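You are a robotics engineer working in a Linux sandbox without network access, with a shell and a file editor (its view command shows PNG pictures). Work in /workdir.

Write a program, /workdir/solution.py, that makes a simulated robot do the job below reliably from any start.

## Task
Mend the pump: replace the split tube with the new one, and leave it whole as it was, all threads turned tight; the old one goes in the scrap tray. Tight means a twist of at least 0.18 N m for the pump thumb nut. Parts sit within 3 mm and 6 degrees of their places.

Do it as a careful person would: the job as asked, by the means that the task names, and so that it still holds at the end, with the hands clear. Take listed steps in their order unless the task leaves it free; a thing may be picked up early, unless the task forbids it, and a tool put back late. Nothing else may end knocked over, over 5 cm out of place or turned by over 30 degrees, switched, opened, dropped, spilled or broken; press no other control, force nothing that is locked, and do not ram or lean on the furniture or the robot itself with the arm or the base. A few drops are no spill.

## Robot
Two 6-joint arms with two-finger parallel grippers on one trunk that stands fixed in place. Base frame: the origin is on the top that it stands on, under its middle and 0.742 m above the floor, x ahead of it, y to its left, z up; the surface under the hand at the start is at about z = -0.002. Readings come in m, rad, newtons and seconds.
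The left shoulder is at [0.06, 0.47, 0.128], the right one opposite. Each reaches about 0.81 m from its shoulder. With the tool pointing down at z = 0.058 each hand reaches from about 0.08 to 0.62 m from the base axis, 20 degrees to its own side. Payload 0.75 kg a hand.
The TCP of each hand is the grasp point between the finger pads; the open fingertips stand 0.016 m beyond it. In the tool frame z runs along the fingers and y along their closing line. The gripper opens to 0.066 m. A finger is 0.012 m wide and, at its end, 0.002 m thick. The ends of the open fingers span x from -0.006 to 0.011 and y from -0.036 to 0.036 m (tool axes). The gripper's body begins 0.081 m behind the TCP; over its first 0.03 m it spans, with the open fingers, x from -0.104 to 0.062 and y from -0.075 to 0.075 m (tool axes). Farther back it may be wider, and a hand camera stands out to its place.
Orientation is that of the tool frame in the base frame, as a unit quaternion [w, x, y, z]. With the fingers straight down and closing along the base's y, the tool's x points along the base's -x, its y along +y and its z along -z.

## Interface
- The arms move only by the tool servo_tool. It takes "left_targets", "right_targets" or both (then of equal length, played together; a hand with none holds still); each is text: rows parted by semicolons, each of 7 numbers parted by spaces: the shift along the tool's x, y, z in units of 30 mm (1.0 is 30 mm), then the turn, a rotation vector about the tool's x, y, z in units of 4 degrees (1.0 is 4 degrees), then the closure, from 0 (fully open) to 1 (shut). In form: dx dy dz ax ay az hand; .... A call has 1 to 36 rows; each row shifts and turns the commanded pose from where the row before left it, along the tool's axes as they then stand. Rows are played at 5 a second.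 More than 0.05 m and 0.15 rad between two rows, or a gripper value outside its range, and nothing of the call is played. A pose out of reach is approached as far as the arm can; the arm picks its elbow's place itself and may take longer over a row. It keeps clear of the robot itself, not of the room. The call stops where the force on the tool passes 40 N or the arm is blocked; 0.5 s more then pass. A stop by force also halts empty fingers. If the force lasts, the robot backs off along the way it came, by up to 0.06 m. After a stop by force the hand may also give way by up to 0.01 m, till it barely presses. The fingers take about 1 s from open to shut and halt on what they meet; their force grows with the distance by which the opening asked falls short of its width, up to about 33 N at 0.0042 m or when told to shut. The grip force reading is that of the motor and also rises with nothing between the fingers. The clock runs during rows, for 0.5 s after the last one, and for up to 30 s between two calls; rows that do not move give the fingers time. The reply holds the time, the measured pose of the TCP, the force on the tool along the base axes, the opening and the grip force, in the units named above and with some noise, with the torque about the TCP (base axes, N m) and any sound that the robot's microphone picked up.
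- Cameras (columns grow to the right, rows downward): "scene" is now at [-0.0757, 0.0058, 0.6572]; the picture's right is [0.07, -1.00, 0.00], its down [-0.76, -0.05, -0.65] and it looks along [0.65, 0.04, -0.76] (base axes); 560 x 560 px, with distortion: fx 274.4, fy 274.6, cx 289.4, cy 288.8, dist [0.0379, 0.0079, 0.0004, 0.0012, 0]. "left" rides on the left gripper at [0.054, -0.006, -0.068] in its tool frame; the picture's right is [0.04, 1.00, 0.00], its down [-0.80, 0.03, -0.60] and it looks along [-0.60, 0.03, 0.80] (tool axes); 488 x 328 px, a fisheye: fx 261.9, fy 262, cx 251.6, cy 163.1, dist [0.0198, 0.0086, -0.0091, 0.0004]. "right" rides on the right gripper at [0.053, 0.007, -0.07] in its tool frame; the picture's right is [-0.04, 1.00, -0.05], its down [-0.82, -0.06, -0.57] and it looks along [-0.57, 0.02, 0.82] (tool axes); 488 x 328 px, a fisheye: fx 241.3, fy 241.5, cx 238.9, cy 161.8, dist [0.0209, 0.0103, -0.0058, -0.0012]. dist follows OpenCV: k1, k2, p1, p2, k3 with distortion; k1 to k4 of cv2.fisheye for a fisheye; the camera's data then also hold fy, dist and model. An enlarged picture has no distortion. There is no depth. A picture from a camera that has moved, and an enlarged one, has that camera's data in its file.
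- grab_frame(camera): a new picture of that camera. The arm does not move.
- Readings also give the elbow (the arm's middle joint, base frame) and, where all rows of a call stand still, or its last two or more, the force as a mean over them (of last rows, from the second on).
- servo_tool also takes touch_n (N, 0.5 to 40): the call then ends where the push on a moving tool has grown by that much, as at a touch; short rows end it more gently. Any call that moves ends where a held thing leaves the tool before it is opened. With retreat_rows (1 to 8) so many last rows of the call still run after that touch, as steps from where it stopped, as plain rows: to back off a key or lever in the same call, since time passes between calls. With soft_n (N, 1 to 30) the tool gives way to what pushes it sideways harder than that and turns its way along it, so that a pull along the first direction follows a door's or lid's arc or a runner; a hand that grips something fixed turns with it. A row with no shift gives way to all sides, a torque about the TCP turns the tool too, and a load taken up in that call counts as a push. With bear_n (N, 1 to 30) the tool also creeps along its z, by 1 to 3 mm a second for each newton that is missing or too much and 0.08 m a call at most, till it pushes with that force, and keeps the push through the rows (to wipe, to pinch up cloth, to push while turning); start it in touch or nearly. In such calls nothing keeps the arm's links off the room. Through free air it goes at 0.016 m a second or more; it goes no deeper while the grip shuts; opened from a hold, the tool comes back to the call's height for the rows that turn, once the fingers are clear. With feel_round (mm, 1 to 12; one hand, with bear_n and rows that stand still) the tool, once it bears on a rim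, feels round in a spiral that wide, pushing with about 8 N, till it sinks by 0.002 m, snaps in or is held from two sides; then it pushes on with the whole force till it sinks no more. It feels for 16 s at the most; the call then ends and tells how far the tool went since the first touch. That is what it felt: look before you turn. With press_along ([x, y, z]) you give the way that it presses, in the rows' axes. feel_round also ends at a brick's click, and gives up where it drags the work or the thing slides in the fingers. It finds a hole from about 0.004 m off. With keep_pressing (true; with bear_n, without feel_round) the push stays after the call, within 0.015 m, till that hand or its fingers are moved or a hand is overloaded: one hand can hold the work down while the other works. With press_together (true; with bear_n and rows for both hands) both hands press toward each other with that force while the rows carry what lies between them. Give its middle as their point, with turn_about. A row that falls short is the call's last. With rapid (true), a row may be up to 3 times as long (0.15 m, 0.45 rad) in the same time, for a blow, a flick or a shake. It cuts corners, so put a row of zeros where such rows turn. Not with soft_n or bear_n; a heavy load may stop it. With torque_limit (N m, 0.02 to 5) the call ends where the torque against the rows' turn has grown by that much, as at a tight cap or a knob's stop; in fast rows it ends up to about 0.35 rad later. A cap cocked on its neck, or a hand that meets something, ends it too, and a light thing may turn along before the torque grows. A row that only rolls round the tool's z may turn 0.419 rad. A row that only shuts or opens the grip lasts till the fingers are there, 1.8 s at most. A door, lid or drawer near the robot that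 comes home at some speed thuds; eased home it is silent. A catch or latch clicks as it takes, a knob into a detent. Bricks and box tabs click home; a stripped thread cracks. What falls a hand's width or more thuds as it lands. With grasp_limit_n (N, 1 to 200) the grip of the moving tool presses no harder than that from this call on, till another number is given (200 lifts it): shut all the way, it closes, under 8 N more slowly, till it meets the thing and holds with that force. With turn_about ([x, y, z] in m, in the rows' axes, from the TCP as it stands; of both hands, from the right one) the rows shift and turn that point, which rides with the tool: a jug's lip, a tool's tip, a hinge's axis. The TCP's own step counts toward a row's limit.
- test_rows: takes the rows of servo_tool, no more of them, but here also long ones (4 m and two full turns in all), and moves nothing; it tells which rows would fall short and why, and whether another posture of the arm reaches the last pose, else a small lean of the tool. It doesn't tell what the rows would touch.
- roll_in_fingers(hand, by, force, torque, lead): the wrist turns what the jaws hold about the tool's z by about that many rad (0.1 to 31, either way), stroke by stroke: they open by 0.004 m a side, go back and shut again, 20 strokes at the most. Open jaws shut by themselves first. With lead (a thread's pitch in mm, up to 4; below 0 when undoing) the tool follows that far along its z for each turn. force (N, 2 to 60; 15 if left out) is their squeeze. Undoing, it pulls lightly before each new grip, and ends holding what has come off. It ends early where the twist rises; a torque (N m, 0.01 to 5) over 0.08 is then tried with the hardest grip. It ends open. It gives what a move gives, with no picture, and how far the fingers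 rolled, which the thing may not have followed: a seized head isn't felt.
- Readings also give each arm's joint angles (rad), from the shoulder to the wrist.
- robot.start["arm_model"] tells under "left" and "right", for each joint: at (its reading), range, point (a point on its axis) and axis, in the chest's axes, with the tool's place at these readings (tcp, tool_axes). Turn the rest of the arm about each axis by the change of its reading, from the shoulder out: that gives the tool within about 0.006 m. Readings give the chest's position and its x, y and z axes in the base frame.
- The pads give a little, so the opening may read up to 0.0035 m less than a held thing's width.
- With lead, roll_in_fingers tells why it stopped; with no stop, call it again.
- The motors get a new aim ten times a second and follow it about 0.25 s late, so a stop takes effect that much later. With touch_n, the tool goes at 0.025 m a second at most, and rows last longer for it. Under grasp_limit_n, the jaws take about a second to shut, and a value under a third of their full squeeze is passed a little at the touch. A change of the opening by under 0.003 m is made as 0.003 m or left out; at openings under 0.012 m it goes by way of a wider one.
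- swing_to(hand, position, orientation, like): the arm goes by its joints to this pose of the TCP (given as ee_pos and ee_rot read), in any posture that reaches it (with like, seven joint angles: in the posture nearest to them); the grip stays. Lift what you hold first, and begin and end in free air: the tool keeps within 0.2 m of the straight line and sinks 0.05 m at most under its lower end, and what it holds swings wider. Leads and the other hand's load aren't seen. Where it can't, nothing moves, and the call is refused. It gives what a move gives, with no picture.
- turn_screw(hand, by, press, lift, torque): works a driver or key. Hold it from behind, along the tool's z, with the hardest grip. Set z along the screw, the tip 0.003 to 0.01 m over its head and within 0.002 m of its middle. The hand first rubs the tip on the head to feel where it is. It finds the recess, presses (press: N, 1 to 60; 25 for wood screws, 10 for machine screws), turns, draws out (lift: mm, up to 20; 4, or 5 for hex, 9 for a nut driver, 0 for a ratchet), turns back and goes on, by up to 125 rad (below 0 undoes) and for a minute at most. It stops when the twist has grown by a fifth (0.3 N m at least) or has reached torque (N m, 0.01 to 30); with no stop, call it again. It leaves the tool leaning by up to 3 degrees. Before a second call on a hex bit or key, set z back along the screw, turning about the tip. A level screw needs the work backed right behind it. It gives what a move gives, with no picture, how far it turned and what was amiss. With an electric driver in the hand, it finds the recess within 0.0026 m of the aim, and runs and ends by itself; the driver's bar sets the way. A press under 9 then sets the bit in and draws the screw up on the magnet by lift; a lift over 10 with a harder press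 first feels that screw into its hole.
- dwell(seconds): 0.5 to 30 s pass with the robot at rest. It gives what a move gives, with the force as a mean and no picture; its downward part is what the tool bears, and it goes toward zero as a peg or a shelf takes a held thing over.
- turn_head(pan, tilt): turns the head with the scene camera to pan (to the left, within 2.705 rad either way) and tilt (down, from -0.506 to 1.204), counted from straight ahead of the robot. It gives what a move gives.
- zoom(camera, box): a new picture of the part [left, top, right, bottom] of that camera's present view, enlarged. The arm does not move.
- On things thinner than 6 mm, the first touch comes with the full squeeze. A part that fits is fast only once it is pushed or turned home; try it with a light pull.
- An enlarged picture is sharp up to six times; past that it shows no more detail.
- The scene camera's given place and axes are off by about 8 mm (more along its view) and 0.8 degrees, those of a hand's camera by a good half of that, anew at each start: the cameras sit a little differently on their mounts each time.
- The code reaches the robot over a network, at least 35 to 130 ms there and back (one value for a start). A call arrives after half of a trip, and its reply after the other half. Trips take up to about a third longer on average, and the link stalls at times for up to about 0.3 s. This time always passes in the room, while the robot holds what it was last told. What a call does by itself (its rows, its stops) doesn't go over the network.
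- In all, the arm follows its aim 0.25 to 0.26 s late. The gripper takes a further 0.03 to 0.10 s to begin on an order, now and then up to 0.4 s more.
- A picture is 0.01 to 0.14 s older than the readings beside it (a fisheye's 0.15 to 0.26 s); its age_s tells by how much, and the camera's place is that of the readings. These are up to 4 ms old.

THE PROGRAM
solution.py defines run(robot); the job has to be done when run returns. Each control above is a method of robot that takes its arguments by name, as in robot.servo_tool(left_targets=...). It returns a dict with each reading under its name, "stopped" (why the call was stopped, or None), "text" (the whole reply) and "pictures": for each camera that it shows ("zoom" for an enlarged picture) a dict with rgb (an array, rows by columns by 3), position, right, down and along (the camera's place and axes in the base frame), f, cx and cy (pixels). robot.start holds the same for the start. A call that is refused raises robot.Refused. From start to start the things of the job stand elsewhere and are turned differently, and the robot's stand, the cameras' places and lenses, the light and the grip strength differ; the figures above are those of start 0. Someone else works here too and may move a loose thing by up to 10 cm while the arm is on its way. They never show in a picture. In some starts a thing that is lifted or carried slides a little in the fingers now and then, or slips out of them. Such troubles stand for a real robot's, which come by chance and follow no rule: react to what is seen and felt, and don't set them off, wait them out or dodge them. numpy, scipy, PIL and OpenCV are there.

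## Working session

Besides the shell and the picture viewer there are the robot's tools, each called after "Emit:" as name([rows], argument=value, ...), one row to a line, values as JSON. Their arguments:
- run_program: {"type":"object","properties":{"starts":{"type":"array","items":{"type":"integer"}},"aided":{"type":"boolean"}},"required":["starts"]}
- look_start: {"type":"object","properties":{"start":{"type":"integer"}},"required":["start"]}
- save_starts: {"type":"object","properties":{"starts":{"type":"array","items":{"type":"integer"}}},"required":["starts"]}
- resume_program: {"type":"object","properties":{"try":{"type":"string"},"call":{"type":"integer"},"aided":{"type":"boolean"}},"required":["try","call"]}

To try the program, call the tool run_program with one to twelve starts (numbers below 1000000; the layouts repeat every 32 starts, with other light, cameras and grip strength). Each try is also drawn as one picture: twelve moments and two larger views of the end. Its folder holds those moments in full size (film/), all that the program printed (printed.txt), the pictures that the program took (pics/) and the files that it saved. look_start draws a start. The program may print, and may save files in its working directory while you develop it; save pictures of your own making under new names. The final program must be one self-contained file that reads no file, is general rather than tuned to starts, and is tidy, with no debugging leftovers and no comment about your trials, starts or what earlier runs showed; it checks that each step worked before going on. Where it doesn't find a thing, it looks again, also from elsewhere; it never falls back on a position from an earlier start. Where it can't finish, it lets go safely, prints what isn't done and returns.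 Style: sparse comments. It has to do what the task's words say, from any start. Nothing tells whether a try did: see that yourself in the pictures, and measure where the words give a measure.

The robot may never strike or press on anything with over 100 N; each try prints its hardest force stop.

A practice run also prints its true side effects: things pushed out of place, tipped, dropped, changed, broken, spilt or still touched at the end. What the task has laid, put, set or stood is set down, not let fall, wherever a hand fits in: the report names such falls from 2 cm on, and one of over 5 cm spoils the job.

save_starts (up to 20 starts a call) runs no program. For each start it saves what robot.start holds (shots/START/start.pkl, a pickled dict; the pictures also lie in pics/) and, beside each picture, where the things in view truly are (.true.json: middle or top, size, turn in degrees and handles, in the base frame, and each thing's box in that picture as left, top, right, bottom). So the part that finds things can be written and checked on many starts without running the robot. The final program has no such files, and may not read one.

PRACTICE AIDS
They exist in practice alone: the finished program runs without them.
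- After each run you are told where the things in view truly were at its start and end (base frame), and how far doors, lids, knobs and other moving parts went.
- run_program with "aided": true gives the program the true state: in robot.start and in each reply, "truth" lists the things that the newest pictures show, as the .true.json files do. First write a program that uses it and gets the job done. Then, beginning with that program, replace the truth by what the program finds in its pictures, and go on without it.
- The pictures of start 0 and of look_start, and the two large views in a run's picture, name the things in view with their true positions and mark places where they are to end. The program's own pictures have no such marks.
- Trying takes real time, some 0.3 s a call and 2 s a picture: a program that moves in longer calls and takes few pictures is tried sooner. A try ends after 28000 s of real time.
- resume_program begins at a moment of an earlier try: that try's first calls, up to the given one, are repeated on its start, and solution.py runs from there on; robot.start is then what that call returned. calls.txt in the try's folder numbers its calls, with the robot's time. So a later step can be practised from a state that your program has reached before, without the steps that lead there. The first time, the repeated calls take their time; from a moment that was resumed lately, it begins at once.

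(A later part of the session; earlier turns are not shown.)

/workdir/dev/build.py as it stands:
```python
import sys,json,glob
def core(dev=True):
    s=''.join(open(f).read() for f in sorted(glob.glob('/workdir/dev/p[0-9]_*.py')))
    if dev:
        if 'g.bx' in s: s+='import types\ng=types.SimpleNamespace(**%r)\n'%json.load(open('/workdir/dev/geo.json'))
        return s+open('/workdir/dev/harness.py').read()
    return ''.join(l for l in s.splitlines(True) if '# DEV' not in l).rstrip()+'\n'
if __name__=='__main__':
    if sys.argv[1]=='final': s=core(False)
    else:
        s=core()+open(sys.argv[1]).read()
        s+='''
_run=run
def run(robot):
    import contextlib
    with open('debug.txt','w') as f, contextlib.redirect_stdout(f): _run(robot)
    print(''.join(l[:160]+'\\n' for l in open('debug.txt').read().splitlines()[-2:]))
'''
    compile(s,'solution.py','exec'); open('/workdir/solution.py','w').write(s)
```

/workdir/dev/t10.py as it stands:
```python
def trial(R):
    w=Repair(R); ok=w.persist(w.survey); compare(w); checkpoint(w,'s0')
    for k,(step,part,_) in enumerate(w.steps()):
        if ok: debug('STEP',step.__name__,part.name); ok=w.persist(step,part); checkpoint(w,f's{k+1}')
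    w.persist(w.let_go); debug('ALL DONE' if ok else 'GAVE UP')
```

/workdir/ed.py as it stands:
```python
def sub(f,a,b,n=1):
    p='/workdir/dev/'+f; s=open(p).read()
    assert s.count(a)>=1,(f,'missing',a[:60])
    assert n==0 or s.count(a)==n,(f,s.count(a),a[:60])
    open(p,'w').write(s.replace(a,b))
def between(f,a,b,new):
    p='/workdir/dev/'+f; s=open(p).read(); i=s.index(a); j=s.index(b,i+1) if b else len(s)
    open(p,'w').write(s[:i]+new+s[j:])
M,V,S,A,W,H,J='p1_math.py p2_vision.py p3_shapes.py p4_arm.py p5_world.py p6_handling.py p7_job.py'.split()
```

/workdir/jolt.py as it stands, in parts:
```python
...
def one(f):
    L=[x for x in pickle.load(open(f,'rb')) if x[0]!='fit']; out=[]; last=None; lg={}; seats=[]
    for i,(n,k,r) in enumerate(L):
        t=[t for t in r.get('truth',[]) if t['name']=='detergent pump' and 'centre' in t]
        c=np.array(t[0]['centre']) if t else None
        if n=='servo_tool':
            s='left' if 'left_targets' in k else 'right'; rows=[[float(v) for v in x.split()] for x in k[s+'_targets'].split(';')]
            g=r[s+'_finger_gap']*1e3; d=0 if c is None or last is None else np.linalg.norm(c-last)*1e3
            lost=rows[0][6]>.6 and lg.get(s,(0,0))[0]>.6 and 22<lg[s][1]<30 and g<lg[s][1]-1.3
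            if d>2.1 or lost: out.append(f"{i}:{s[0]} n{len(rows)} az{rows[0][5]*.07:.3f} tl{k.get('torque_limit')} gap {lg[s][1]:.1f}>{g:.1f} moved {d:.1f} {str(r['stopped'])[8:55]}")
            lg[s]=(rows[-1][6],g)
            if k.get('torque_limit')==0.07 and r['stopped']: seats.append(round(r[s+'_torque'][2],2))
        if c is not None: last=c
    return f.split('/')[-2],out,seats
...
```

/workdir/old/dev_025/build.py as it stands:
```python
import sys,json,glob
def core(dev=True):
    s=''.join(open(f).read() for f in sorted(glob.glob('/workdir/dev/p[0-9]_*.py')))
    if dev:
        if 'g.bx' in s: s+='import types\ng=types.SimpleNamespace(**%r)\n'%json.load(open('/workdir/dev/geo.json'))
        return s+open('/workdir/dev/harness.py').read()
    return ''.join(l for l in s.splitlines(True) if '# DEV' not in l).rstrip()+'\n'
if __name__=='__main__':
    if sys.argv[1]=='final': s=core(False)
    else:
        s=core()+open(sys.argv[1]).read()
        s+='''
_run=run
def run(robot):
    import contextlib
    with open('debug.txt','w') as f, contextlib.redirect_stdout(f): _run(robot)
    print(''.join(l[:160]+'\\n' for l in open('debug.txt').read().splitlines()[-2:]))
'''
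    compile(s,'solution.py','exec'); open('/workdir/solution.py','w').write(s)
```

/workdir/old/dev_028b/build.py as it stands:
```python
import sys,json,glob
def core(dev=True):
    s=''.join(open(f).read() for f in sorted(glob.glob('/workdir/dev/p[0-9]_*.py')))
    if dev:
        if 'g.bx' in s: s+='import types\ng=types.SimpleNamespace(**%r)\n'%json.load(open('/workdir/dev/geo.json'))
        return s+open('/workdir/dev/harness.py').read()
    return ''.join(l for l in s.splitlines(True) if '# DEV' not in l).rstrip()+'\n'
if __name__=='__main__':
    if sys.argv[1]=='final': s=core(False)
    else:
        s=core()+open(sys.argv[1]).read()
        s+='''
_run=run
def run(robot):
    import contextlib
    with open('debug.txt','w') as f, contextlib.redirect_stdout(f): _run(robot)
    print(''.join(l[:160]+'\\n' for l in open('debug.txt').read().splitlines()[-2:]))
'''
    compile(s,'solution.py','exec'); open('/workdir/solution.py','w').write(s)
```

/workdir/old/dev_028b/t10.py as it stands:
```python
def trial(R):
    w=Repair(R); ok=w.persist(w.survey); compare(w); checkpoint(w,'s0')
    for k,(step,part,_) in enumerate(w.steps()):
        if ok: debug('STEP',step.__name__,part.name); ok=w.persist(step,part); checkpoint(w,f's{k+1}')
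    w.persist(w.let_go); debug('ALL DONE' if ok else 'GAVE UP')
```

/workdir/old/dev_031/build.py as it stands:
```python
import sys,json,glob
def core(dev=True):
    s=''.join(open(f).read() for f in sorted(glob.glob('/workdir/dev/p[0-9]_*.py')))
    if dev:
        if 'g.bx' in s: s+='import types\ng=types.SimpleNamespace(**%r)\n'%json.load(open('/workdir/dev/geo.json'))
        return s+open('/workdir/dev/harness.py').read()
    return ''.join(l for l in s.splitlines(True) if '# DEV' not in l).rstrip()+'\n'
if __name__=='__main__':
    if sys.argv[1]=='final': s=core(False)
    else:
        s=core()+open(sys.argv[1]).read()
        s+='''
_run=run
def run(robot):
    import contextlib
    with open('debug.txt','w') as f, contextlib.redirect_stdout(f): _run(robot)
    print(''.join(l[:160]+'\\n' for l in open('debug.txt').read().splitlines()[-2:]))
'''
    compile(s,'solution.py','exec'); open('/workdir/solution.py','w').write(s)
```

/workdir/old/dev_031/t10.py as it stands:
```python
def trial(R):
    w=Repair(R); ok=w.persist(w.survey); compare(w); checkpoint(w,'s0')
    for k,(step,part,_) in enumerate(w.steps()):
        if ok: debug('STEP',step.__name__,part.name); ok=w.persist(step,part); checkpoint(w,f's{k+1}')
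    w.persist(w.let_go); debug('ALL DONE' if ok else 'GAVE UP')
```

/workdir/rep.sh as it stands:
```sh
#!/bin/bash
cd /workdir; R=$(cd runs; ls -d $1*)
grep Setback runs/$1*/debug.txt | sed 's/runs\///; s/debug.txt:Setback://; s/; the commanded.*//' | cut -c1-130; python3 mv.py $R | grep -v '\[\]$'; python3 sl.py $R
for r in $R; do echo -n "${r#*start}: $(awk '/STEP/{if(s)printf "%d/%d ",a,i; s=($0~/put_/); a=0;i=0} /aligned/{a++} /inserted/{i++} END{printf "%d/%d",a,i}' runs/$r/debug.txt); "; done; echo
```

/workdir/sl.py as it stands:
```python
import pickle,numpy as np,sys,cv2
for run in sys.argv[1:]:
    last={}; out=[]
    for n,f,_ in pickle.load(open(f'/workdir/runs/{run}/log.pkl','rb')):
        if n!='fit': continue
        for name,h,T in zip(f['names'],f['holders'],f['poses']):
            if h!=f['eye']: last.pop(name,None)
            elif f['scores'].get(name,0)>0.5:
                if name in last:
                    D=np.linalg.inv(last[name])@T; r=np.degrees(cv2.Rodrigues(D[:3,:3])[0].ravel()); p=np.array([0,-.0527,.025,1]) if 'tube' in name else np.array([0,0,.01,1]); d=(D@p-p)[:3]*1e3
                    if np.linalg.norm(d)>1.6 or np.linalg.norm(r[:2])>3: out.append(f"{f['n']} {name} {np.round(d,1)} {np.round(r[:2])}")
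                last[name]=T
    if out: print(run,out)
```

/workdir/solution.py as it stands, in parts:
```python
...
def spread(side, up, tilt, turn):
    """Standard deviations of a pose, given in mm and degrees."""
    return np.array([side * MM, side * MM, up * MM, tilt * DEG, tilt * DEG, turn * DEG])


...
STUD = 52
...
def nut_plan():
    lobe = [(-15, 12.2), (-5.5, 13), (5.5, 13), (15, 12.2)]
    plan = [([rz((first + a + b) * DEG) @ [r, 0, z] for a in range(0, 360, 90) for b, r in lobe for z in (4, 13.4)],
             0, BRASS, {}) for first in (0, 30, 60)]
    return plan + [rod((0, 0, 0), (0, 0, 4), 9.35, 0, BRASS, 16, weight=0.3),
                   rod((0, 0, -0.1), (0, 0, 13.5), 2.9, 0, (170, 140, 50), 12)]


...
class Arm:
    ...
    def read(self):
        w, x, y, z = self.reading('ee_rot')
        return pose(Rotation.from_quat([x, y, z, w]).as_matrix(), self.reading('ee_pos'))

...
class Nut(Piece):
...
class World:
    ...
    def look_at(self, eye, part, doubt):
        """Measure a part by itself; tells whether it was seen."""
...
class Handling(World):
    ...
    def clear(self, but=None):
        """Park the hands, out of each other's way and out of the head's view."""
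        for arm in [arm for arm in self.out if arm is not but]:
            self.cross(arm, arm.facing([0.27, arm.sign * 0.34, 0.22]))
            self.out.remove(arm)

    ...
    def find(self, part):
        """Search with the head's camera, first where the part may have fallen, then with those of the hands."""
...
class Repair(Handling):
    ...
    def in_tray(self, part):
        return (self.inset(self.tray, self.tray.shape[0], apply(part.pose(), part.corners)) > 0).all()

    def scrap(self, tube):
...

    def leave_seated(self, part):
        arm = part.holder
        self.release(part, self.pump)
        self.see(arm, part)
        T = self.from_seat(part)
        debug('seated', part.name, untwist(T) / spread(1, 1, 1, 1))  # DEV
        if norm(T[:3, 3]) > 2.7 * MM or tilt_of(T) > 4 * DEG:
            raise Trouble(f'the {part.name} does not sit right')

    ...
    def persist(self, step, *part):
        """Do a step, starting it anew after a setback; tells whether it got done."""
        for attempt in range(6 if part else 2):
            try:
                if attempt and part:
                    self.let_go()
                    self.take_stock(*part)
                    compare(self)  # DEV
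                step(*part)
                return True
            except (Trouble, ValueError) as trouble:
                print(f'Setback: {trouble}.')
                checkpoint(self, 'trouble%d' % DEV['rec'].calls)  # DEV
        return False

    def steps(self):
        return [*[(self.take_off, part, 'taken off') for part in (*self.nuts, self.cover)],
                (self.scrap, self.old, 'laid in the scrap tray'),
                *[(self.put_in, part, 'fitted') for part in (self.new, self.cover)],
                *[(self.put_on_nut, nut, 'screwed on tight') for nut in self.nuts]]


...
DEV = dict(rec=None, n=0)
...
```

Emit:
resume_program(try="031_start162", call=718, aided=true)

```text
start 162: the program ran to its end; ended at 1530 s after 194 calls; force stops 0; side effects: none; picture: runs/034_start162/film.png
truly, at the start (base frame, m): pump rotor middle [0.235, -0.031, 0.07], turned -81.0 degrees; new tube middle [0.227, 0.175, 0.024], turned 52.0 degrees; pump cover middle [0.23, -0.031, 0.09], turned -81.0 degrees; pump thumb nut middle [0.223, 0.022, 0.092], turned -81.0 degrees; pump thumb nut middle [0.239, -0.084, 0.093], turned 107.0 degrees; split tube middle [0.214, -0.034, 0.077], turned -81.0 degrees; scrap tray top [0.288, -0.286, 0.013], turned 108.0 degrees; detergent pump leaflet middle [0.507, 0.002, 0.13], turned -84.0 degrees; detergent pump middle [0.231, -0.031, 0.055], turned -81.0 degrees; scrap tray middle [0.288, -0.286, 0.021], turned 108.0 degrees; detergent pump board middle [0.25, -0.028, 0.009], turned -81.0 degrees
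truly, at the end (base frame, m): pump rotor middle [0.235, -0.029, 0.07], turned -80.0 degrees; new tube middle [0.214, -0.033, 0.077], turned -82.0 degrees; pump cover middle [0.231, -0.03, 0.09], turned -82.0 degrees; pump thumb nut middle [0.223, 0.023, 0.092], turned 143.0 degrees; pump thumb nut middle [0.238, -0.083, 0.092], turned 76.0 degrees; split tube middle [0.292, -0.283, 0.028], turned -162.0 degrees; scrap tray top [0.288, -0.285, 0.013], turned 108.0 degrees; scrap tray middle [0.288, -0.285, 0.021], turned 108.0 degrees; detergent pump middle [0.231, -0.03, 0.055], turned -82.0 degrees; detergent pump board middle [0.25, -0.027, 0.009], turned -81.0 degrees; detergent pump leaflet middle [0.507, 0.002, 0.13], turned -84.0 degrees
[912 1530s] ALL DONE
[912 1530s] real time 690 cpu 55
```

```bash
cd /workdir; for r in runs/03[234]_*; do echo == $r; grep "plan\|FOUND\|took\|Setback\|seated\|came down" $r/debug.txt | sed 's/  */ /g' | cut -c1-110; done
```

```text
== runs/032_start166
Setback: resumed.
[261 414s] FOUND cover True [203.5 -22.3 108.5] yaw -83 tilt 13
[261 414s] plan cover right cost 6.600 grasp 48 to [ 65.6 -180. 2.1]
[266 428s] came down [-0.6 -0.2 -0.5 0.1 0.5 -0.1]
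[267 429s] took cover 0.021 32.900 [-1.3 -2. 0.2 -0.4 0.7 -0.1]
== runs/033_start160
Setback: resumed.
[313 503s] FOUND split tube True [330.6 -49.5 75.5] yaw -97 tilt 45
[313 503s] plan split tube right cost 5.672 grasp 15 to [ 416. -185.2 18.4]
[318 512s] came down [-0.3 -0.9 -0.3 -0.2 0.1 -0.3]
[319 513s] took split tube 0.005 32.800 [-1.1 -1.4 -0.3 -0.3 0.3 -0.2]
== runs/034_start162
Setback: resumed.
[749 1163s] FOUND right nut True [251.8 -84.5 101. ] yaw 93 tilt 91
[749 1163s] plan right nut right cost 7.660 grasp 84 to [ 290. -150. 20.2]
[754 1190s] came down [-1.7 0.1 0.8 -2.6 0.5 0.4]
[757 1196s] took right nut 0.025 33.300 [ 0.7 0.6 1.4 -1.5 0.4 0. ]
[798 1222s] FOUND right nut False [ 293. -153.6 19.8] yaw 157 tilt 0
[798 1222s] plan right nut right cost 1.070 grasp 81 to [240.4 -83.5 87.4]
[803 1245s] came down [-1.5 -1.4 0.5 -0.2 0.5 0.1]
[805 1249s] took right nut 0.025 33.000 [-0.5 -0. 0.6 0.1 0.2 -0.3]
[910 1525s] seated right nut [ 0. 0.1 0. 0.4 0.3 -127.3]
```

```bash
cd /workdir; python3 dev/build.py dev/t10.py; cp -r dev old/dev_035
```

```text
(no output)
```

Emit:
run_program(starts=[192,193,194,195,196,198,199,200,202,203,205,207], aided=true)

```text
start 192: the program ran to its end; ended at 1250 s after 655 calls; force stops 0; side effects: none; picture: runs/035_start192/film.png
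truly, at the start (base frame, m): pump rotor middle [0.316, 0.021, 0.068], turned -77.0 degrees; new tube middle [0.318, 0.197, 0.024], turned -75.0 degrees; pump cover middle [0.312, 0.02, 0.088], turned -77.0 degrees; pump thumb nut middle [0.3, 0.071, 0.09], turned -77.0 degrees; pump thumb nut middle [0.324, -0.03, 0.091], turned 3.0 degrees; split tube middle [0.296, 0.017, 0.075], turned -77.0 degrees; scrap tray top [0.396, -0.193, 0.013], turned 95.0 degrees; detergent pump middle [0.312, 0.021, 0.053], turned -77.0 degrees; scrap tray middle [0.396, -0.193, 0.021], turned 95.0 degrees; detergent pump board middle [0.33, 0.025, 0.009], turned -77.0 degrees; detergent pump leaflet middle [0.597, 0.032, 0.13], turned -77.0 degrees
truly, at the end (base frame, m): pump rotor middle [0.316, 0.021, 0.068], turned -78.0 degrees; new tube middle [0.296, 0.017, 0.075], turned -78.0 degrees; pump cover middle [0.312, 0.02, 0.088], turned -78.0 degrees; pump thumb nut middle [0.301, 0.071, 0.09], turned 46.0 degrees; pump thumb nut middle [0.323, -0.03, 0.09], turned 97.0 degrees; split tube middle [0.397, -0.19, 0.028], turned -175.0 degrees; scrap tray top [0.397, -0.192, 0.013], turned 95.0 degrees; scrap tray middle [0.397, -0.192, 0.021], turned 95.0 degrees; detergent pump middle [0.312, 0.021, 0.053], turned -78.0 degrees; detergent pump board middle [0.33, 0.025, 0.009], turned -77.0 degrees
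[655 1250s] ALL DONE
[655 1250s] real time 1865 cpu 45

start 193: the program ran to its end; ended at 1085 s after 566 calls; force stops 0; side effects: none; picture: runs/035_start193/film.png
truly, at the start (base frame, m): pump rotor middle [0.316, 0.015, 0.067], turned -96.0 degrees; new tube middle [0.41, 0.138, 0.023], turned 27.0 degrees; pump cover middle [0.311, 0.015, 0.087], turned -96.0 degrees; pump thumb nut middle [0.318, 0.067, 0.089], turned -96.0 degrees; pump thumb nut middle [0.306, -0.036, 0.09], turned -5.0 degrees; split tube middle [0.295, 0.017, 0.074], turned -96.0 degrees; scrap tray top [0.299, -0.236, 0.012], turned 79.0 degrees; detergent pump middle [0.312, 0.015, 0.052], turned -96.0 degrees; scrap tray middle [0.299, -0.236, 0.02], turned 79.0 degrees; detergent pump board middle [0.33, 0.013, 0.008], turned -96.0 degrees; detergent pump leaflet middle [0.581, -0.023, 0.129], turned -96.0 degrees
truly, at the end (base frame, m): pump rotor middle [0.316, 0.014, 0.067], turned -97.0 degrees; new tube middle [0.295, 0.016, 0.074], turned -97.0 degrees; pump cover middle [0.312, 0.014, 0.087], turned -97.0 degrees; pump thumb nut middle [0.318, 0.066, 0.089], turned 174.0 degrees; pump thumb nut middle [0.305, -0.037, 0.089], turned -108.0 degrees; split tube middle [0.301, -0.233, 0.027], turned -101.0 degrees; scrap tray top [0.299, -0.236, 0.012], turned 79.0 degrees; scrap tray middle [0.299, -0.236, 0.02], turned 79.0 degrees; detergent pump middle [0.312, 0.015, 0.052], turned -97.0 degrees; detergent pump board middle [0.33, 0.013, 0.008], turned -96.0 degrees
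[566 1084s] ALL DONE
[566 1084s] real time 1704 cpu 42

start 194: the program ran to its end; ended at 1029 s after 572 calls; force stops 0; side effects: none; picture: runs/035_start194/film.png
truly, at the start (base frame, m): pump rotor middle [0.235, -0.031, 0.07], turned -81.0 degrees; new tube middle [0.227, 0.175, 0.024], turned 52.0 degrees; pump cover middle [0.23, -0.031, 0.09], turned -81.0 degrees; pump thumb nut middle [0.223, 0.022, 0.092], turned -81.0 degrees; pump thumb nut middle [0.239, -0.084, 0.093], turned 107.0 degrees; split tube middle [0.214, -0.034, 0.077], turned -81.0 degrees; scrap tray top [0.288, -0.286, 0.013], turned 108.0 degrees; scrap tray middle [0.288, -0.286, 0.021], turned 108.0 degrees; detergent pump leaflet middle [0.507, 0.002, 0.13], turned -84.0 degrees; detergent pump middle [0.231, -0.031, 0.055], turned -81.0 degrees; detergent pump board middle [0.25, -0.028, 0.009], turned -81.0 degrees
truly, at the end (base frame, m): pump rotor middle [0.235, -0.031, 0.07], turned -82.0 degrees; new tube middle [0.214, -0.035, 0.077], turned -82.0 degrees; pump cover middle [0.231, -0.031, 0.09], turned -82.0 degrees; pump thumb nut middle [0.223, 0.022, 0.092], turned -8.0 degrees; pump thumb nut middle [0.238, -0.084, 0.092], turned 132.0 degrees; split tube middle [0.289, -0.284, 0.028], turned -162.0 degrees; scrap tray top [0.288, -0.286, 0.013], turned 108.0 degrees; scrap tray middle [0.288, -0.286, 0.021], turned 108.0 degrees; detergent pump middle [0.231, -0.031, 0.055], turned -82.0 degrees; detergent pump board middle [0.25, -0.028, 0.009], turned -81.0 degrees; detergent pump leaflet middle [0.507, 0.002, 0.13], turned -84.0 degrees
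[572 1029s] ALL DONE
[572 1029s] real time 1615 cpu 42

start 195: the program ran to its end; ended at 1072 s after 576 calls; force stops 0; side effects: none; picture: runs/035_start195/film.png
truly, at the start (base frame, m): pump rotor middle [0.312, -0.037, 0.07], turned -83.0 degrees; new tube middle [0.311, 0.107, 0.025], turned -171.0 degrees; pump cover middle [0.307, -0.037, 0.091], turned -83.0 degrees; pump thumb nut middle [0.301, 0.016, 0.093], turned -83.0 degrees; pump thumb nut middle [0.314, -0.09, 0.093], turned -83.0 degrees; split tube middle [0.29, -0.039, 0.077], turned -83.0 degrees; scrap tray top [0.356, -0.28, 0.013], turned 4.0 degrees; scrap tray middle [0.356, -0.28, 0.022], turned 4.0 degrees; detergent pump middle [0.307, -0.037, 0.055], turned -83.0 degrees; detergent pump board middle [0.326, -0.035, 0.009], turned -83.0 degrees; detergent pump leaflet middle [0.583, 0.096, 0.131], turned -85.0 degrees
truly, at the end (base frame, m): pump rotor middle [0.312, -0.037, 0.07], turned -83.0 degrees; new tube middle [0.291, -0.04, 0.077], turned -83.0 degrees; pump cover middle [0.308, -0.037, 0.091], turned -83.0 degrees; pump thumb nut middle [0.302, 0.016, 0.093], turned 16.0 degrees; pump thumb nut middle [0.314, -0.091, 0.093], turned -42.0 degrees; split tube middle [0.359, -0.279, 0.029], turned -176.0 degrees; scrap tray top [0.356, -0.28, 0.013], turned 3.0 degrees; scrap tray middle [0.356, -0.28, 0.022], turned 3.0 degrees; detergent pump middle [0.308, -0.037, 0.055], turned -83.0 degrees; detergent pump board middle [0.327, -0.035, 0.009], turned -83.0 degrees; detergent pump leaflet middle [0.583, 0.096, 0.131], turned -85.0 degrees
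[576 1072s] ALL DONE
[576 1072s] real time 1637 cpu 42

start 196: the program ran to its end; ended at 1142 s after 633 calls; force stops 0; side effects: none; picture: runs/035_start196/film.png
truly, at the start (base frame, m): pump rotor middle [0.285, -0.057, 0.07], turned -95.0 degrees; new tube middle [0.348, 0.08, 0.025], turned 103.0 degrees; pump cover middle [0.281, -0.057, 0.09], turned -95.0 degrees; pump thumb nut middle [0.286, -0.005, 0.092], turned -95.0 degrees; pump thumb nut middle [0.277, -0.109, 0.092], turned -95.0 degrees; split tube middle [0.264, -0.055, 0.077], turned -95.0 degrees; scrap tray top [0.255, -0.309, 0.014], turned 86.0 degrees; detergent pump middle [0.281, -0.057, 0.055], turned -95.0 degrees; scrap tray middle [0.255, -0.309, 0.022], turned 86.0 degrees; detergent pump board middle [0.3, -0.058, 0.01], turned -95.0 degrees; detergent pump leaflet middle [0.564, -0.041, 0.131], turned -95.0 degrees
truly, at the end (base frame, m): pump rotor middle [0.286, -0.058, 0.07], turned -95.0 degrees; new tube middle [0.264, -0.056, 0.077], turned -95.0 degrees; pump cover middle [0.281, -0.056, 0.09], turned -95.0 degrees; pump thumb nut middle [0.286, -0.005, 0.092], turned 101.0 degrees; pump thumb nut middle [0.277, -0.109, 0.092], turned -110.0 degrees; split tube middle [0.261, -0.306, 0.029], turned -94.0 degrees; scrap tray top [0.256, -0.309, 0.014], turned 86.0 degrees; scrap tray middle [0.256, -0.309, 0.022], turned 86.0 degrees; detergent pump middle [0.281, -0.057, 0.055], turned -95.0 degrees; detergent pump board middle [0.3, -0.058, 0.01], turned -95.0 degrees; detergent pump leaflet middle [0.564, -0.041, 0.131], turned -95.0 degrees
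[633 1142s] ALL DONE
[633 1142s] real time 1752 cpu 54

start 198: the program ran to its end; ended at 1197 s after 658 calls; force stops 0; side effects: none; picture: runs/035_start198/film.png
truly, at the start (base frame, m): pump rotor middle [0.222, -0.003, 0.07], turned -85.0 degrees; new tube middle [0.201, 0.223, 0.025], turned -61.0 degrees; pump cover middle [0.217, -0.003, 0.09], turned -85.0 degrees; pump thumb nut middle [0.213, 0.049, 0.092], turned -85.0 degrees; pump thumb nut middle [0.222, -0.056, 0.092], turned -85.0 degrees; split tube middle [0.201, -0.005, 0.077], turned -85.0 degrees; scrap tray top [0.248, -0.248, 0.013], turned 95.0 degrees; scrap tray middle [0.248, -0.248, 0.022], turned 95.0 degrees; detergent pump middle [0.218, -0.003, 0.055], turned -85.0 degrees; detergent pump leaflet middle [0.512, -0.057, 0.131], turned -86.0 degrees; detergent pump board middle [0.237, -0.002, 0.009], turned -85.0 degrees
truly, at the end (base frame, m): pump rotor middle [0.222, -0.004, 0.07], turned -86.0 degrees; new tube middle [0.201, -0.006, 0.077], turned -85.0 degrees; pump cover middle [0.218, -0.004, 0.09], turned -86.0 degrees; pump thumb nut middle [0.214, 0.048, 0.092], turned 160.0 degrees; pump thumb nut middle [0.222, -0.057, 0.092], turned 61.0 degrees; split tube middle [0.252, -0.244, 0.029], turned -85.0 degrees; scrap tray top [0.249, -0.248, 0.013], turned 95.0 degrees; scrap tray middle [0.249, -0.248, 0.022], turned 95.0 degrees; detergent pump middle [0.218, -0.004, 0.055], turned -86.0 degrees; detergent pump leaflet middle [0.512, -0.057, 0.131], turned -86.0 degrees; detergent pump board middle [0.237, -0.003, 0.009], turned -85.0 degrees
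[658 1196s] ALL DONE
[658 1196s] real time 1874 cpu 47

start 199: the program ran to its end; ended at 1214 s after 640 calls; force stops 0; side effects: none; picture: runs/035_start199/film.png
truly, at the start (base frame, m): pump rotor middle [0.288, 0.008, 0.067], turned -80.0 degrees; new tube middle [0.345, 0.236, 0.02], turned -12.0 degrees; pump cover middle [0.283, 0.007, 0.088], turned -80.0 degrees; pump thumb nut middle [0.274, 0.061, 0.091], turned -74.0 degrees; pump thumb nut middle [0.293, -0.048, 0.09], turned -80.0 degrees; split tube middle [0.266, 0.004, 0.074], turned -80.0 degrees; scrap tray top [0.362, -0.226, 0.008], turned 86.0 degrees; detergent pump middle [0.283, 0.007, 0.051], turned -80.0 degrees; scrap tray middle [0.362, -0.226, 0.016], turned 86.0 degrees; detergent pump board middle [0.303, 0.01, 0.004], turned -80.0 degrees; detergent pump leaflet middle [0.576, 0.051, 0.124], turned -80.0 degrees
truly, at the end (base frame, m): pump rotor middle [0.288, 0.007, 0.067], turned -80.0 degrees; new tube middle [0.266, 0.003, 0.074], turned -81.0 degrees; pump cover middle [0.284, 0.007, 0.088], turned -80.0 degrees; pump thumb nut middle [0.275, 0.061, 0.09], turned -117.0 degrees; pump thumb nut middle [0.293, -0.048, 0.09], turned 5.0 degrees; split tube middle [0.369, -0.222, 0.024], turned -94.0 degrees; scrap tray top [0.363, -0.226, 0.008], turned 85.0 degrees; scrap tray middle [0.363, -0.226, 0.016], turned 85.0 degrees; detergent pump middle [0.284, 0.007, 0.051], turned -80.0 degrees; detergent pump board middle [0.303, 0.01, 0.004], turned -80.0 degrees; detergent pump leaflet middle [0.576, 0.051, 0.124], turned -80.0 degrees
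[640 1214s] ALL DONE
[640 1214s] real time 1880 cpu 44

start 200: the program ran to its end; ended at 1137 s after 600 calls; force stops 0; side effects: none; picture: runs/035_start200/film.png
truly, at the start (base frame, m): pump rotor middle [0.252, -0.014, 0.071], turned -76.0 degrees; new tube middle [0.215, 0.101, 0.024], turned 115.0 degrees; pump cover middle [0.248, -0.016, 0.092], turned -76.0 degrees; pump thumb nut middle [0.235, 0.038, 0.095], turned 78.0 degrees; pump thumb nut middle [0.261, -0.069, 0.096], turned 140.0 degrees; split tube middle [0.231, -0.02, 0.078], turned -76.0 degrees; scrap tray top [0.32, -0.274, 0.012], turned 99.0 degrees; detergent pump middle [0.248, -0.015, 0.055], turned -76.0 degrees; detergent pump board middle [0.267, -0.011, 0.008], turned -76.0 degrees; scrap tray middle [0.32, -0.274, 0.021], turned 99.0 degrees; detergent pump leaflet middle [0.54, -0.026, 0.129], turned -76.0 degrees
truly, at the end (base frame, m): pump rotor middle [0.253, -0.014, 0.071], turned -77.0 degrees; new tube middle [0.232, -0.019, 0.078], turned -77.0 degrees; pump cover middle [0.249, -0.014, 0.092], turned -77.0 degrees; pump thumb nut middle [0.236, 0.038, 0.094], turned 135.0 degrees; pump thumb nut middle [0.261, -0.069, 0.094], turned 156.0 degrees; split tube middle [0.323, -0.274, 0.028], turned -171.0 degrees; scrap tray top [0.321, -0.274, 0.012], turned 99.0 degrees; scrap tray middle [0.321, -0.274, 0.021], turned 99.0 degrees; detergent pump middle [0.249, -0.015, 0.055], turned -77.0 degrees; detergent pump board middle [0.268, -0.011, 0.008], turned -76.0 degrees; detergent pump leaflet middle [0.54, -0.026, 0.129], turned -76.0 degrees
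[600 1137s] ALL DONE
[600 1137s] real time 1807 cpu 44

start 202: the program ran to its end; ended at 1203 s after 577 calls; force stops 0; side effects: none; picture: runs/035_start202/film.png
truly, at the start (base frame, m): pump rotor middle [0.296, -0.089, 0.066], turned -99.0 degrees; new tube middle [0.359, 0.061, 0.022], turned 164.0 degrees; pump cover middle [0.292, -0.088, 0.086], turned -99.0 degrees; pump thumb nut middle [0.301, -0.037, 0.088], turned -99.0 degrees; pump thumb nut middle [0.284, -0.14, 0.088], turned -99.0 degrees; split tube middle [0.276, -0.086, 0.073], turned -99.0 degrees; scrap tray top [0.268, -0.317, 0.011], turned 75.0 degrees; scrap tray middle [0.268, -0.317, 0.019], turned 75.0 degrees; detergent pump middle [0.292, -0.088, 0.051], turned -99.0 degrees; detergent pump board middle [0.31, -0.091, 0.007], turned -99.0 degrees; detergent pump leaflet middle [0.581, -0.057, 0.128], turned -100.0 degrees
truly, at the end (base frame, m): pump rotor middle [0.296, -0.09, 0.066], turned -100.0 degrees; new tube middle [0.276, -0.086, 0.073], turned -100.0 degrees; pump cover middle [0.292, -0.088, 0.086], turned -100.0 degrees; pump thumb nut middle [0.301, -0.037, 0.088], turned 123.0 degrees; pump thumb nut middle [0.283, -0.14, 0.088], turned -178.0 degrees; split tube middle [0.273, -0.316, 0.026], turned -105.0 degrees; scrap tray top [0.268, -0.317, 0.011], turned 75.0 degrees; scrap tray middle [0.268, -0.317, 0.019], turned 75.0 degrees; detergent pump middle [0.292, -0.089, 0.051], turned -100.0 degrees; detergent pump board middle [0.31, -0.092, 0.007], turned -99.0 degrees; detergent pump leaflet middle [0.581, -0.057, 0.128], turned -100.0 degrees
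[577 1203s] ALL DONE
[577 1203s] real time 1950 cpu 44

start 203: the program ran to its end; ended at 1099 s after 558 calls; force stops 0; side effects: none; picture: runs/035_start203/film.png
truly, at the start (base frame, m): pump rotor middle [0.253, -0.043, 0.064], turned -98.0 degrees; new tube middle [0.332, 0.179, 0.02], turned -39.0 degrees; pump cover middle [0.248, -0.042, 0.084], turned -98.0 degrees; pump thumb nut middle [0.255, 0.01, 0.086], turned -98.0 degrees; pump thumb nut middle [0.241, -0.094, 0.088], turned 152.0 degrees; split tube middle [0.232, -0.04, 0.071], turned -98.0 degrees; scrap tray top [0.207, -0.278, 0.009], turned 83.0 degrees; detergent pump middle [0.248, -0.042, 0.049], turned -98.0 degrees; detergent pump board middle [0.267, -0.045, 0.005], turned -98.0 degrees; detergent pump leaflet middle [0.518, -0.144, 0.126], turned -94.0 degrees; scrap tray middle [0.207, -0.278, 0.017], turned 83.0 degrees
truly, at the end (base frame, m): pump rotor middle [0.253, -0.042, 0.064], turned -98.0 degrees; new tube middle [0.232, -0.039, 0.071], turned -98.0 degrees; pump cover middle [0.249, -0.041, 0.084], turned -98.0 degrees; pump thumb nut middle [0.256, 0.01, 0.086], turned -36.0 degrees; pump thumb nut middle [0.241, -0.093, 0.086], turned 147.0 degrees; split tube middle [0.214, -0.272, 0.024], turned -96.0 degrees; scrap tray top [0.208, -0.276, 0.009], turned 83.0 degrees; scrap tray middle [0.208, -0.276, 0.017], turned 83.0 degrees; detergent pump leaflet middle [0.518, -0.144, 0.126], turned -94.0 degrees; detergent pump middle [0.249, -0.042, 0.049], turned -98.0 degrees; detergent pump board middle [0.267, -0.044, 0.005], turned -98.0 degrees
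[558 1099s] ALL DONE
[558 1099s] real time 1795 cpu 40

start 205: the program ran to its end; ended at 1107 s after 597 calls; force stops 0; side effects: none; picture: runs/035_start205/film.png
truly, at the start (base frame, m): pump rotor middle [0.327, 0.041, 0.069], turned -87.0 degrees; new tube middle [0.416, 0.203, 0.021], turned 2.0 degrees; pump cover middle [0.322, 0.041, 0.09], turned -87.0 degrees; pump thumb nut middle [0.319, 0.096, 0.092], turned -87.0 degrees; pump thumb nut middle [0.325, -0.015, 0.092], turned -87.0 degrees; split tube middle [0.304, 0.04, 0.076], turned -87.0 degrees; scrap tray top [0.324, -0.222, 0.01], turned 88.0 degrees; detergent pump middle [0.322, 0.041, 0.053], turned -87.0 degrees; detergent pump board middle [0.342, 0.042, 0.006], turned -87.0 degrees; scrap tray middle [0.324, -0.222, 0.018], turned 88.0 degrees; detergent pump leaflet middle [0.606, 0.022, 0.126], turned -83.0 degrees
truly, at the end (base frame, m): pump rotor middle [0.326, 0.041, 0.069], turned -87.0 degrees; new tube middle [0.304, 0.039, 0.076], turned -88.0 degrees; pump cover middle [0.321, 0.041, 0.09], turned -88.0 degrees; pump thumb nut middle [0.319, 0.096, 0.092], turned -66.0 degrees; pump thumb nut middle [0.324, -0.015, 0.092], turned -125.0 degrees; split tube middle [0.328, -0.217, 0.025], turned -92.0 degrees; scrap tray top [0.323, -0.221, 0.01], turned 88.0 degrees; scrap tray middle [0.323, -0.221, 0.018], turned 88.0 degrees; detergent pump middle [0.322, 0.041, 0.053], turned -87.0 degrees; detergent pump board middle [0.342, 0.042, 0.006], turned -87.0 degrees
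[597 1107s] ALL DONE
[597 1107s] real time 1676 cpu 46

start 207: the program ran to its end; ended at 1047 s after 571 calls; force stops 0; side effects: none; picture: runs/035_start207/film.png
truly, at the start (base frame, m): pump rotor middle [0.212, -0.032, 0.072], turned -78.0 degrees; new tube middle [0.234, 0.188, 0.026], turned -140.0 degrees; pump cover middle [0.208, -0.033, 0.093], turned -78.0 degrees; pump thumb nut middle [0.197, 0.02, 0.095], turned 73.0 degrees; pump thumb nut middle [0.219, -0.085, 0.095], turned -78.0 degrees; split tube middle [0.191, -0.036, 0.079], turned -78.0 degrees; scrap tray top [0.281, -0.282, 0.015], turned 113.0 degrees; scrap tray middle [0.281, -0.282, 0.023], turned 113.0 degrees; detergent pump middle [0.208, -0.033, 0.057], turned -78.0 degrees; detergent pump board middle [0.227, -0.029, 0.011], turned -78.0 degrees; detergent pump leaflet middle [0.491, -0.056, 0.132], turned -81.0 degrees
truly, at the end (base frame, m): pump rotor middle [0.212, -0.032, 0.072], turned -79.0 degrees; new tube middle [0.191, -0.037, 0.079], turned -79.0 degrees; pump cover middle [0.208, -0.032, 0.093], turned -78.0 degrees; pump thumb nut middle [0.197, 0.02, 0.095], turned 82.0 degrees; pump thumb nut middle [0.219, -0.085, 0.095], turned 160.0 degrees; split tube middle [0.287, -0.28, 0.03], turned -156.0 degrees; scrap tray top [0.281, -0.282, 0.015], turned 113.0 degrees; scrap tray middle [0.281, -0.282, 0.023], turned 113.0 degrees; detergent pump middle [0.208, -0.033, 0.057], turned -78.0 degrees; detergent pump leaflet middle [0.491, -0.056, 0.132], turned -81.0 degrees; detergent pump board middle [0.227, -0.029, 0.011], turned -78.0 degrees
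[571 1047s] ALL DONE
[571 1047s] real time 1650 cpu 42
```

```bash
cd /workdir; export OMP_NUM_THREADS=1; ./rep.sh 035; sed -i 's/lost=rows\[0\]\[6\]>.6 and/lost=g>9 and rows[0][6]>.6 and/' jolt.py; python3 jolt.py 035
```

```text
035_start194/ the cover is not where it was.
035_start194 ['275 pump cover [-67, 21, 0] dyaw -1 tilt 0']
035_start196 ['207 right nut [-0.9  0.2 -1.5] [0. 1.]']
192: 1/3 1/2 1/1 1/2; 193: 1/1 1/1 1/1 1/1; 194: 1/2 1/1 1/2 1/1; 195: 1/4 1/1 1/1 1/1; 196: 1/2 1/1 1/2 1/1; 198: 2/8 1/1 1/1 1/2; 199: 2/6 1/1 1/1 1/1; 200: 1/3 1/1 1/1 1/1; 202: 1/4 1/1 1/3 1/1; 203: 1/1 1/2 1/1 1/1; 205: 1/1 1/1 1/1 1/2; 207: 1/4 1/1 1/1 1/1; 
22 [-0.39, -0.34, -0.32, -0.29, -0.29, -0.28, -0.26, -0.23, -0.23, -0.2, -0.18, -0.17, -0.15, -0.15, -0.14, -0.13, -0.11, -0.08, -0.07, -0.05, -0.04, -0.03]
```

```bash
cd /workdir; export OMP_NUM_THREADS=1; python3 tg.py $(cd runs; ls -d 035*) | tr -d '\n' | sed 's/start/\nstart/g; s/  */ /g'; echo; for r in runs/035*; do echo -n "${r#*start}: "; grep " stroke \|STEP put_on" $r/debug.txt | awk '/STEP/{printf " || "; next} {printf "%s%.0f ", ($4=="True"?"T":""), $7*100}'; echo; done
```

```text
start192 l 9+-3 r 8+-2 l 33N | -1>14/12! 39 | -2>1/0! 36 r 33N | 2>15/15 43 43 | 12>8/8! 59
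start193 l 8+-1 r 8+-2 l 33N | 7>4/3! 34 | 4>3/3! 38 r 33N | 3>5/5! 45 | 16>15/6 34 34 | 13>10/1! 49
start194 l 8+-3 r 9+-3 l 33N | 7>15/14 37 39 | 8>12/1! 44 r 33N | -3>1/1! 44 | 10>15/1 42 46
start195 l 6+-2 r 10+-2 l 33N | 5>15/14 44 40 | -2>1/0! 42 r 33N | 2>3/1! 40 | 0>1/1! 47
start196 r 7+-3 r 33N | -10>8/3! 38 | 11>12/5! 46 r 33N | 3>10/9! 37 | -6>1/0! 41
start198 l 10+-3 r 8+-3 l 32N | -6>8/2! 43 | -3>1/1! 44 r 33N | 0>1/0! 40 | 2>4/1! 28 | 15>15/7 54 53
start199 l 7+-2 r 10+-3 l 32N | 0>4/0! 45 | -3>0/0! 51 r 32N | -6>1/1! 37 | 6>1/1! 41
start200 l 7+-2 r 12+-2 l 33N | -3>5/5! 37 | 1>1/0! 45 r 33N | -5>3/2! 43 | 12>11/8! 48
start202 r 11+-2 r 33N | 2>3/1! 46 | -3>1/0! 50 r 34N | 7>10/9! 46 | 13>16/2 42 49
start203 l 10+-2 r 6+-3 l 33N | 0>9/2! 46 | 9>15/4 42 39 r 33N | 4>15/9 34 34 | -3>2/0! 43 | 5>1/1! 45
start205 l 11+-3 r 9+-1 l 32N | 0>5/1! 47 | -9>0/0! 51 r 32N | 4>15/16 40 42 | 8>3/2! 52
start207 l 9+-2 r 8+-2 l 33N | -3>1/1! 41 | -1>1/1! 45 r 33N | 4>1/1! 45 | -2>1/0! 40
192:  || 15 12 7 18 12 12 14 24 T-27  || 14 14 10 13 10 12 11 14 T-6 
193:  || 8 10 8 14 11 15 13 T-28  || 11 13 16 12 14 17 17 T-10 
194:  || 20 9 9 13 16 12 T-23  || 15 10 13 8 20 17 T-7 
195:  || 12 11 10 10 11 13 10 T-17  || 16 18 19 11 14 17 15 T-3 
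196:  || 11 12 11 15 13 10 14 T-13  || 9 8 14 10 9 11 8 T-4 
198:  || 14 9 14 14 15 13 13 T-35  || 17 15 16 17 11 12 14 T42 
199:  || 9 10 16 12 16 8 9 T-22  || 13 15 18 17 14 12 13 T36 
200:  || 11 11 10 9 11 11 15 T-29  || 15 16 15 14 19 14 13 T-15 
202:  || 16 18 12 16 13 18 T-20  || 15 13 9 12 10 18 T-9 
203:  || 15 16 12 12 15 17 T-39  || 12 8 12 10 16 11 T-32 
205:  || 16 10 13 16 16 18 17 20 T-15  || 14 13 15 14 12 13 13 18 T-20 
207:  || 11 14 12 17 12 12 T-16  || 10 10 14 8 9 15 T-29 
```

```bash
cd /workdir; export OMP_NUM_THREADS=1; cat > /tmp/e.py <<'E'
from ed import *
sub(J,"except (Trouble, ValueError) as trouble:","except Exception as trouble:")
sub(J,"    def leave_seated(self, part):",'''    def check_scrap(self, tube):
        self.clear()
        if not self.look_at(self.head, tube, spread(4, 0, 0, 3)):
            self.find(self.tray)
            self.find(tube)
        if not self.in_tray(tube):
            self.scrap(tube)

    def leave_seated(self, part):''')
sub(J,"""'screwed on tight') for nut in self.nuts]]""","""'screwed on tight') for nut in self.nuts],
                (self.check_scrap, self.old, 'seen in the scrap tray at the end')]""")
E
PYTHONPATH=. python3 /tmp/e.py; python3 dev/build.py final; wc solution.py; grep -n "debug\|DEV\|truth\|checkpoint\|compare" solution.py; awk 'length>122' solution.py; grep -n "#" solution.py | grep -v -- "-----"; python3 - <<'E'
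import ast,re,collections
s=open('/workdir/solution.py').read(); t=ast.parse(s)
names=collections.Counter(re.findall(r'[A-Za-z_]\w*',s))
for n in ast.walk(t):
    if isinstance(n,(ast.FunctionDef,ast.ClassDef)) and names[n.name]<2: print('unused',n.name)
    if isinstance(n,ast.Name) and isinstance(n.ctx,ast.Store) and names[n.id]<2: print('unused var',n.id)
    if isinstance(n,ast.FunctionDef):
        st={x.id for x in ast.walk(n) if isinstance(x,ast.Name) and isinstance(x.ctx,ast.Store)}|{a.arg for a in n.args.args}; ld={x.id for x in ast.walk(n) if isinstance(x,ast.Name) and isinstance(x.ctx,ast.Load)}
        if st-ld-{'_','self'}: print(n.name,st-ld)
at=[(x.attr,isinstance(x.ctx,ast.Store)) for x in ast.walk(t) if isinstance(x,ast.Attribute)]
print({a for a,s in at if s}-{a for a,s in at if not s})
E
sed -n '/^class Handling/,/def at_pump/p' solution.py
```

```text
 1624  9042 73612 solution.py
        self.nuts = [Nut(name, nut_plan(), self.pump, (x, 0, 23)) for name, x in (('left nut', -STUD), ('right nut', STUD))]
94:# Colours count for more than brightness, which changes with the hand's shadow.
500:    # A fading shake of the wrist, which frees its joints from their friction.
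1003:                # A nut on its head also passes for one that stands, but not the other way round.
unused run
unused __call__
set()
class Handling(World):
    def __init__(self, robot):
        super().__init__(robot)
        self.out = list(self.arms)

    def clear(self, but=None):
        """Park the hands, out of each other's way and out of the head's view."""
        for arm in [arm for arm in self.out if arm is not but]:
            self.cross(arm, arm.facing([0.27, arm.sign * 0.34, 0.22]))
            self.out.remove(arm)

    def cross(self, arm, goal, **options):
        """Go to the goal over the top of the pump."""
        top = 0.11 if self.pump.local is None else self.pump.pose()[2, 3] + self.pump.corners[:, 2].max()
        points = np.vstack([(0, 0, TIP)] + [apply(part.local, part.corners) for part in self.held_by(arm)])
        ends = [(T, top + 0.022 - apply(T, points)[:, 2].min()) for T in (arm.pose(), goal)]
        arm.go(*[shift(z=lift) @ T for T, lift in ends if lift > 0], goal, **options)

    def travel(self, arm, goal):
        self.clear(but=arm)
        self.out = [arm]
        self.cross(arm, goal, rest=2)

    def hover(self, xy):
        """Bring a hand's camera over a spot; gives that arm, if one gets there."""
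        for arm in sorted(self.arms, key=lambda arm: norm(arm.chain.shoulder[:2] - xy)):
            post = arm.facing([*xy, 0.17]) @ shift(0.06)
            if 0.28 < arm.posture(post)[0] < 0.58 and norm(post[:2, 3]) > 0.16 and post[0, 3] < 0.38:
                self.travel(arm, post)
                return arm
        return None

    def search_around(self, eye, part, xy, score=0):
        """Search a spot for a part that stands there or has fallen there; gives the best score so far."""
        score = self.search(eye, part, self.ground(xy), max(score, part.good)) or score
        if isinstance(part, Nut) or isinstance(part, Piece) and score < 0.8:
            top = self.pump.pose()[:3, 3]
            perches = [np.r_[xy, top[2] + perch * part.mm] for perch in part.perches if norm(xy - top[:2]) < 0.13]
            for spot in [self.ground(xy)] + perches:
                score = self.search(eye, part, spot, max(score + 0.04, 0.42), askew=True) or score
        return score

    def look_closer(self, part):
        xy = apply(part.pose(), part.middle)[:2]
        arm = self.hover(xy)
        if arm:
            score = self.refind(arm, self.picture(arm, [part], 0.15), part, spread(12, 12, 5, 5), 0.4)
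            part.askew = True
            if score < 0.75:
                self.search_around(arm, part, xy, score)

    def find(self, part):
        """Search with the head's camera, first where the part was last, then with those of the hands."""
        self.clear()
        part.forget()
        tiles = self.tiles(part.expected[:2, 3])
        score = self.search_around(self.head, part, tiles[0])
        for tile in tiles[1:]:
            if score < part.good:
                score = self.search(self.head, part, self.ground(tile)) or score
        if score:
            if part.askew or isinstance(part, Piece) and score < 0.8:
                self.look_closer(part)
            return
        for k, tile in enumerate(tiles):
            arm = self.hover(tile)
            if arm and (self.search_around(arm, part, tile) if k < 7 else self.search(arm, part, self.ground(tile))):
                return
        raise Trouble(f'the {part.name} was not found')

    def at_pump(self, part):
```

```bash
cd /workdir; export OMP_NUM_THREADS=1; cat > /tmp/e.py <<'E'
from ed import *
sub(W,"""        self.nuts = [Nut(name, nut_plan(), self.pump, (x, 0, 23)) for name, x in (('left nut', -STUD), ('right nut', STUD))]
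""","""        self.nuts = [Nut(name, nut_plan(), self.pump, (x, 0, 23))
                     for name, x in (('left nut', -STUD), ('right nut', STUD))]
""")
E
PYTHONPATH=. python3 /tmp/e.py; python3 dev/build.py final; python3 -m py_compile solution.py; wc solution.py; grep -c "debug\|DEV\|truth\|checkpoint" solution.py; sed -n '/def check_scrap/,/def leave_seated/p;/def persist/,$p' solution.py; cp -r dev old/dev_036; cp solution.py old/final_036.py; ls runs | tail -2
```

```text
 1625  9042 73633 solution.py
0
    def check_scrap(self, tube):
        self.clear()
        if not self.look_at(self.head, tube, spread(4, 0, 0, 3)):
            self.find(self.tray)
            self.find(tube)
        if not self.in_tray(tube):
            self.scrap(tube)

    def leave_seated(self, part):
    def persist(self, step, *part):
        """Do a step, starting it anew after a setback; tells whether it got done."""
        for attempt in range(6 if part else 2):
            try:
                if attempt and part:
                    self.let_go()
                    self.take_stock(*part)
                step(*part)
                return True
            except Exception as trouble:
                print(f'Setback: {trouble}.')
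        return False

    def steps(self):
        return [*[(self.take_off, part, 'taken off') for part in (*self.nuts, self.cover)],
                (self.scrap, self.old, 'laid in the scrap tray'),
                *[(self.put_in, part, 'fitted') for part in (self.new, self.cover)],
                *[(self.put_on_nut, nut, 'screwed on tight') for nut in self.nuts],
                (self.check_scrap, self.old, 'seen in the scrap tray at the end')]


def run(robot):
    repair = Repair(robot)
    going = repair.persist(repair.survey)
    for step, part, state in repair.steps():
        going = going and repair.persist(step, part)
        print(f'The {part.name} is {state}.' if going else f'Not done: the {part.name} is not {state}.')
    if not repair.persist(repair.let_go):
        print('Not done: the hands are not clear.')
035_start205
035_start207
```

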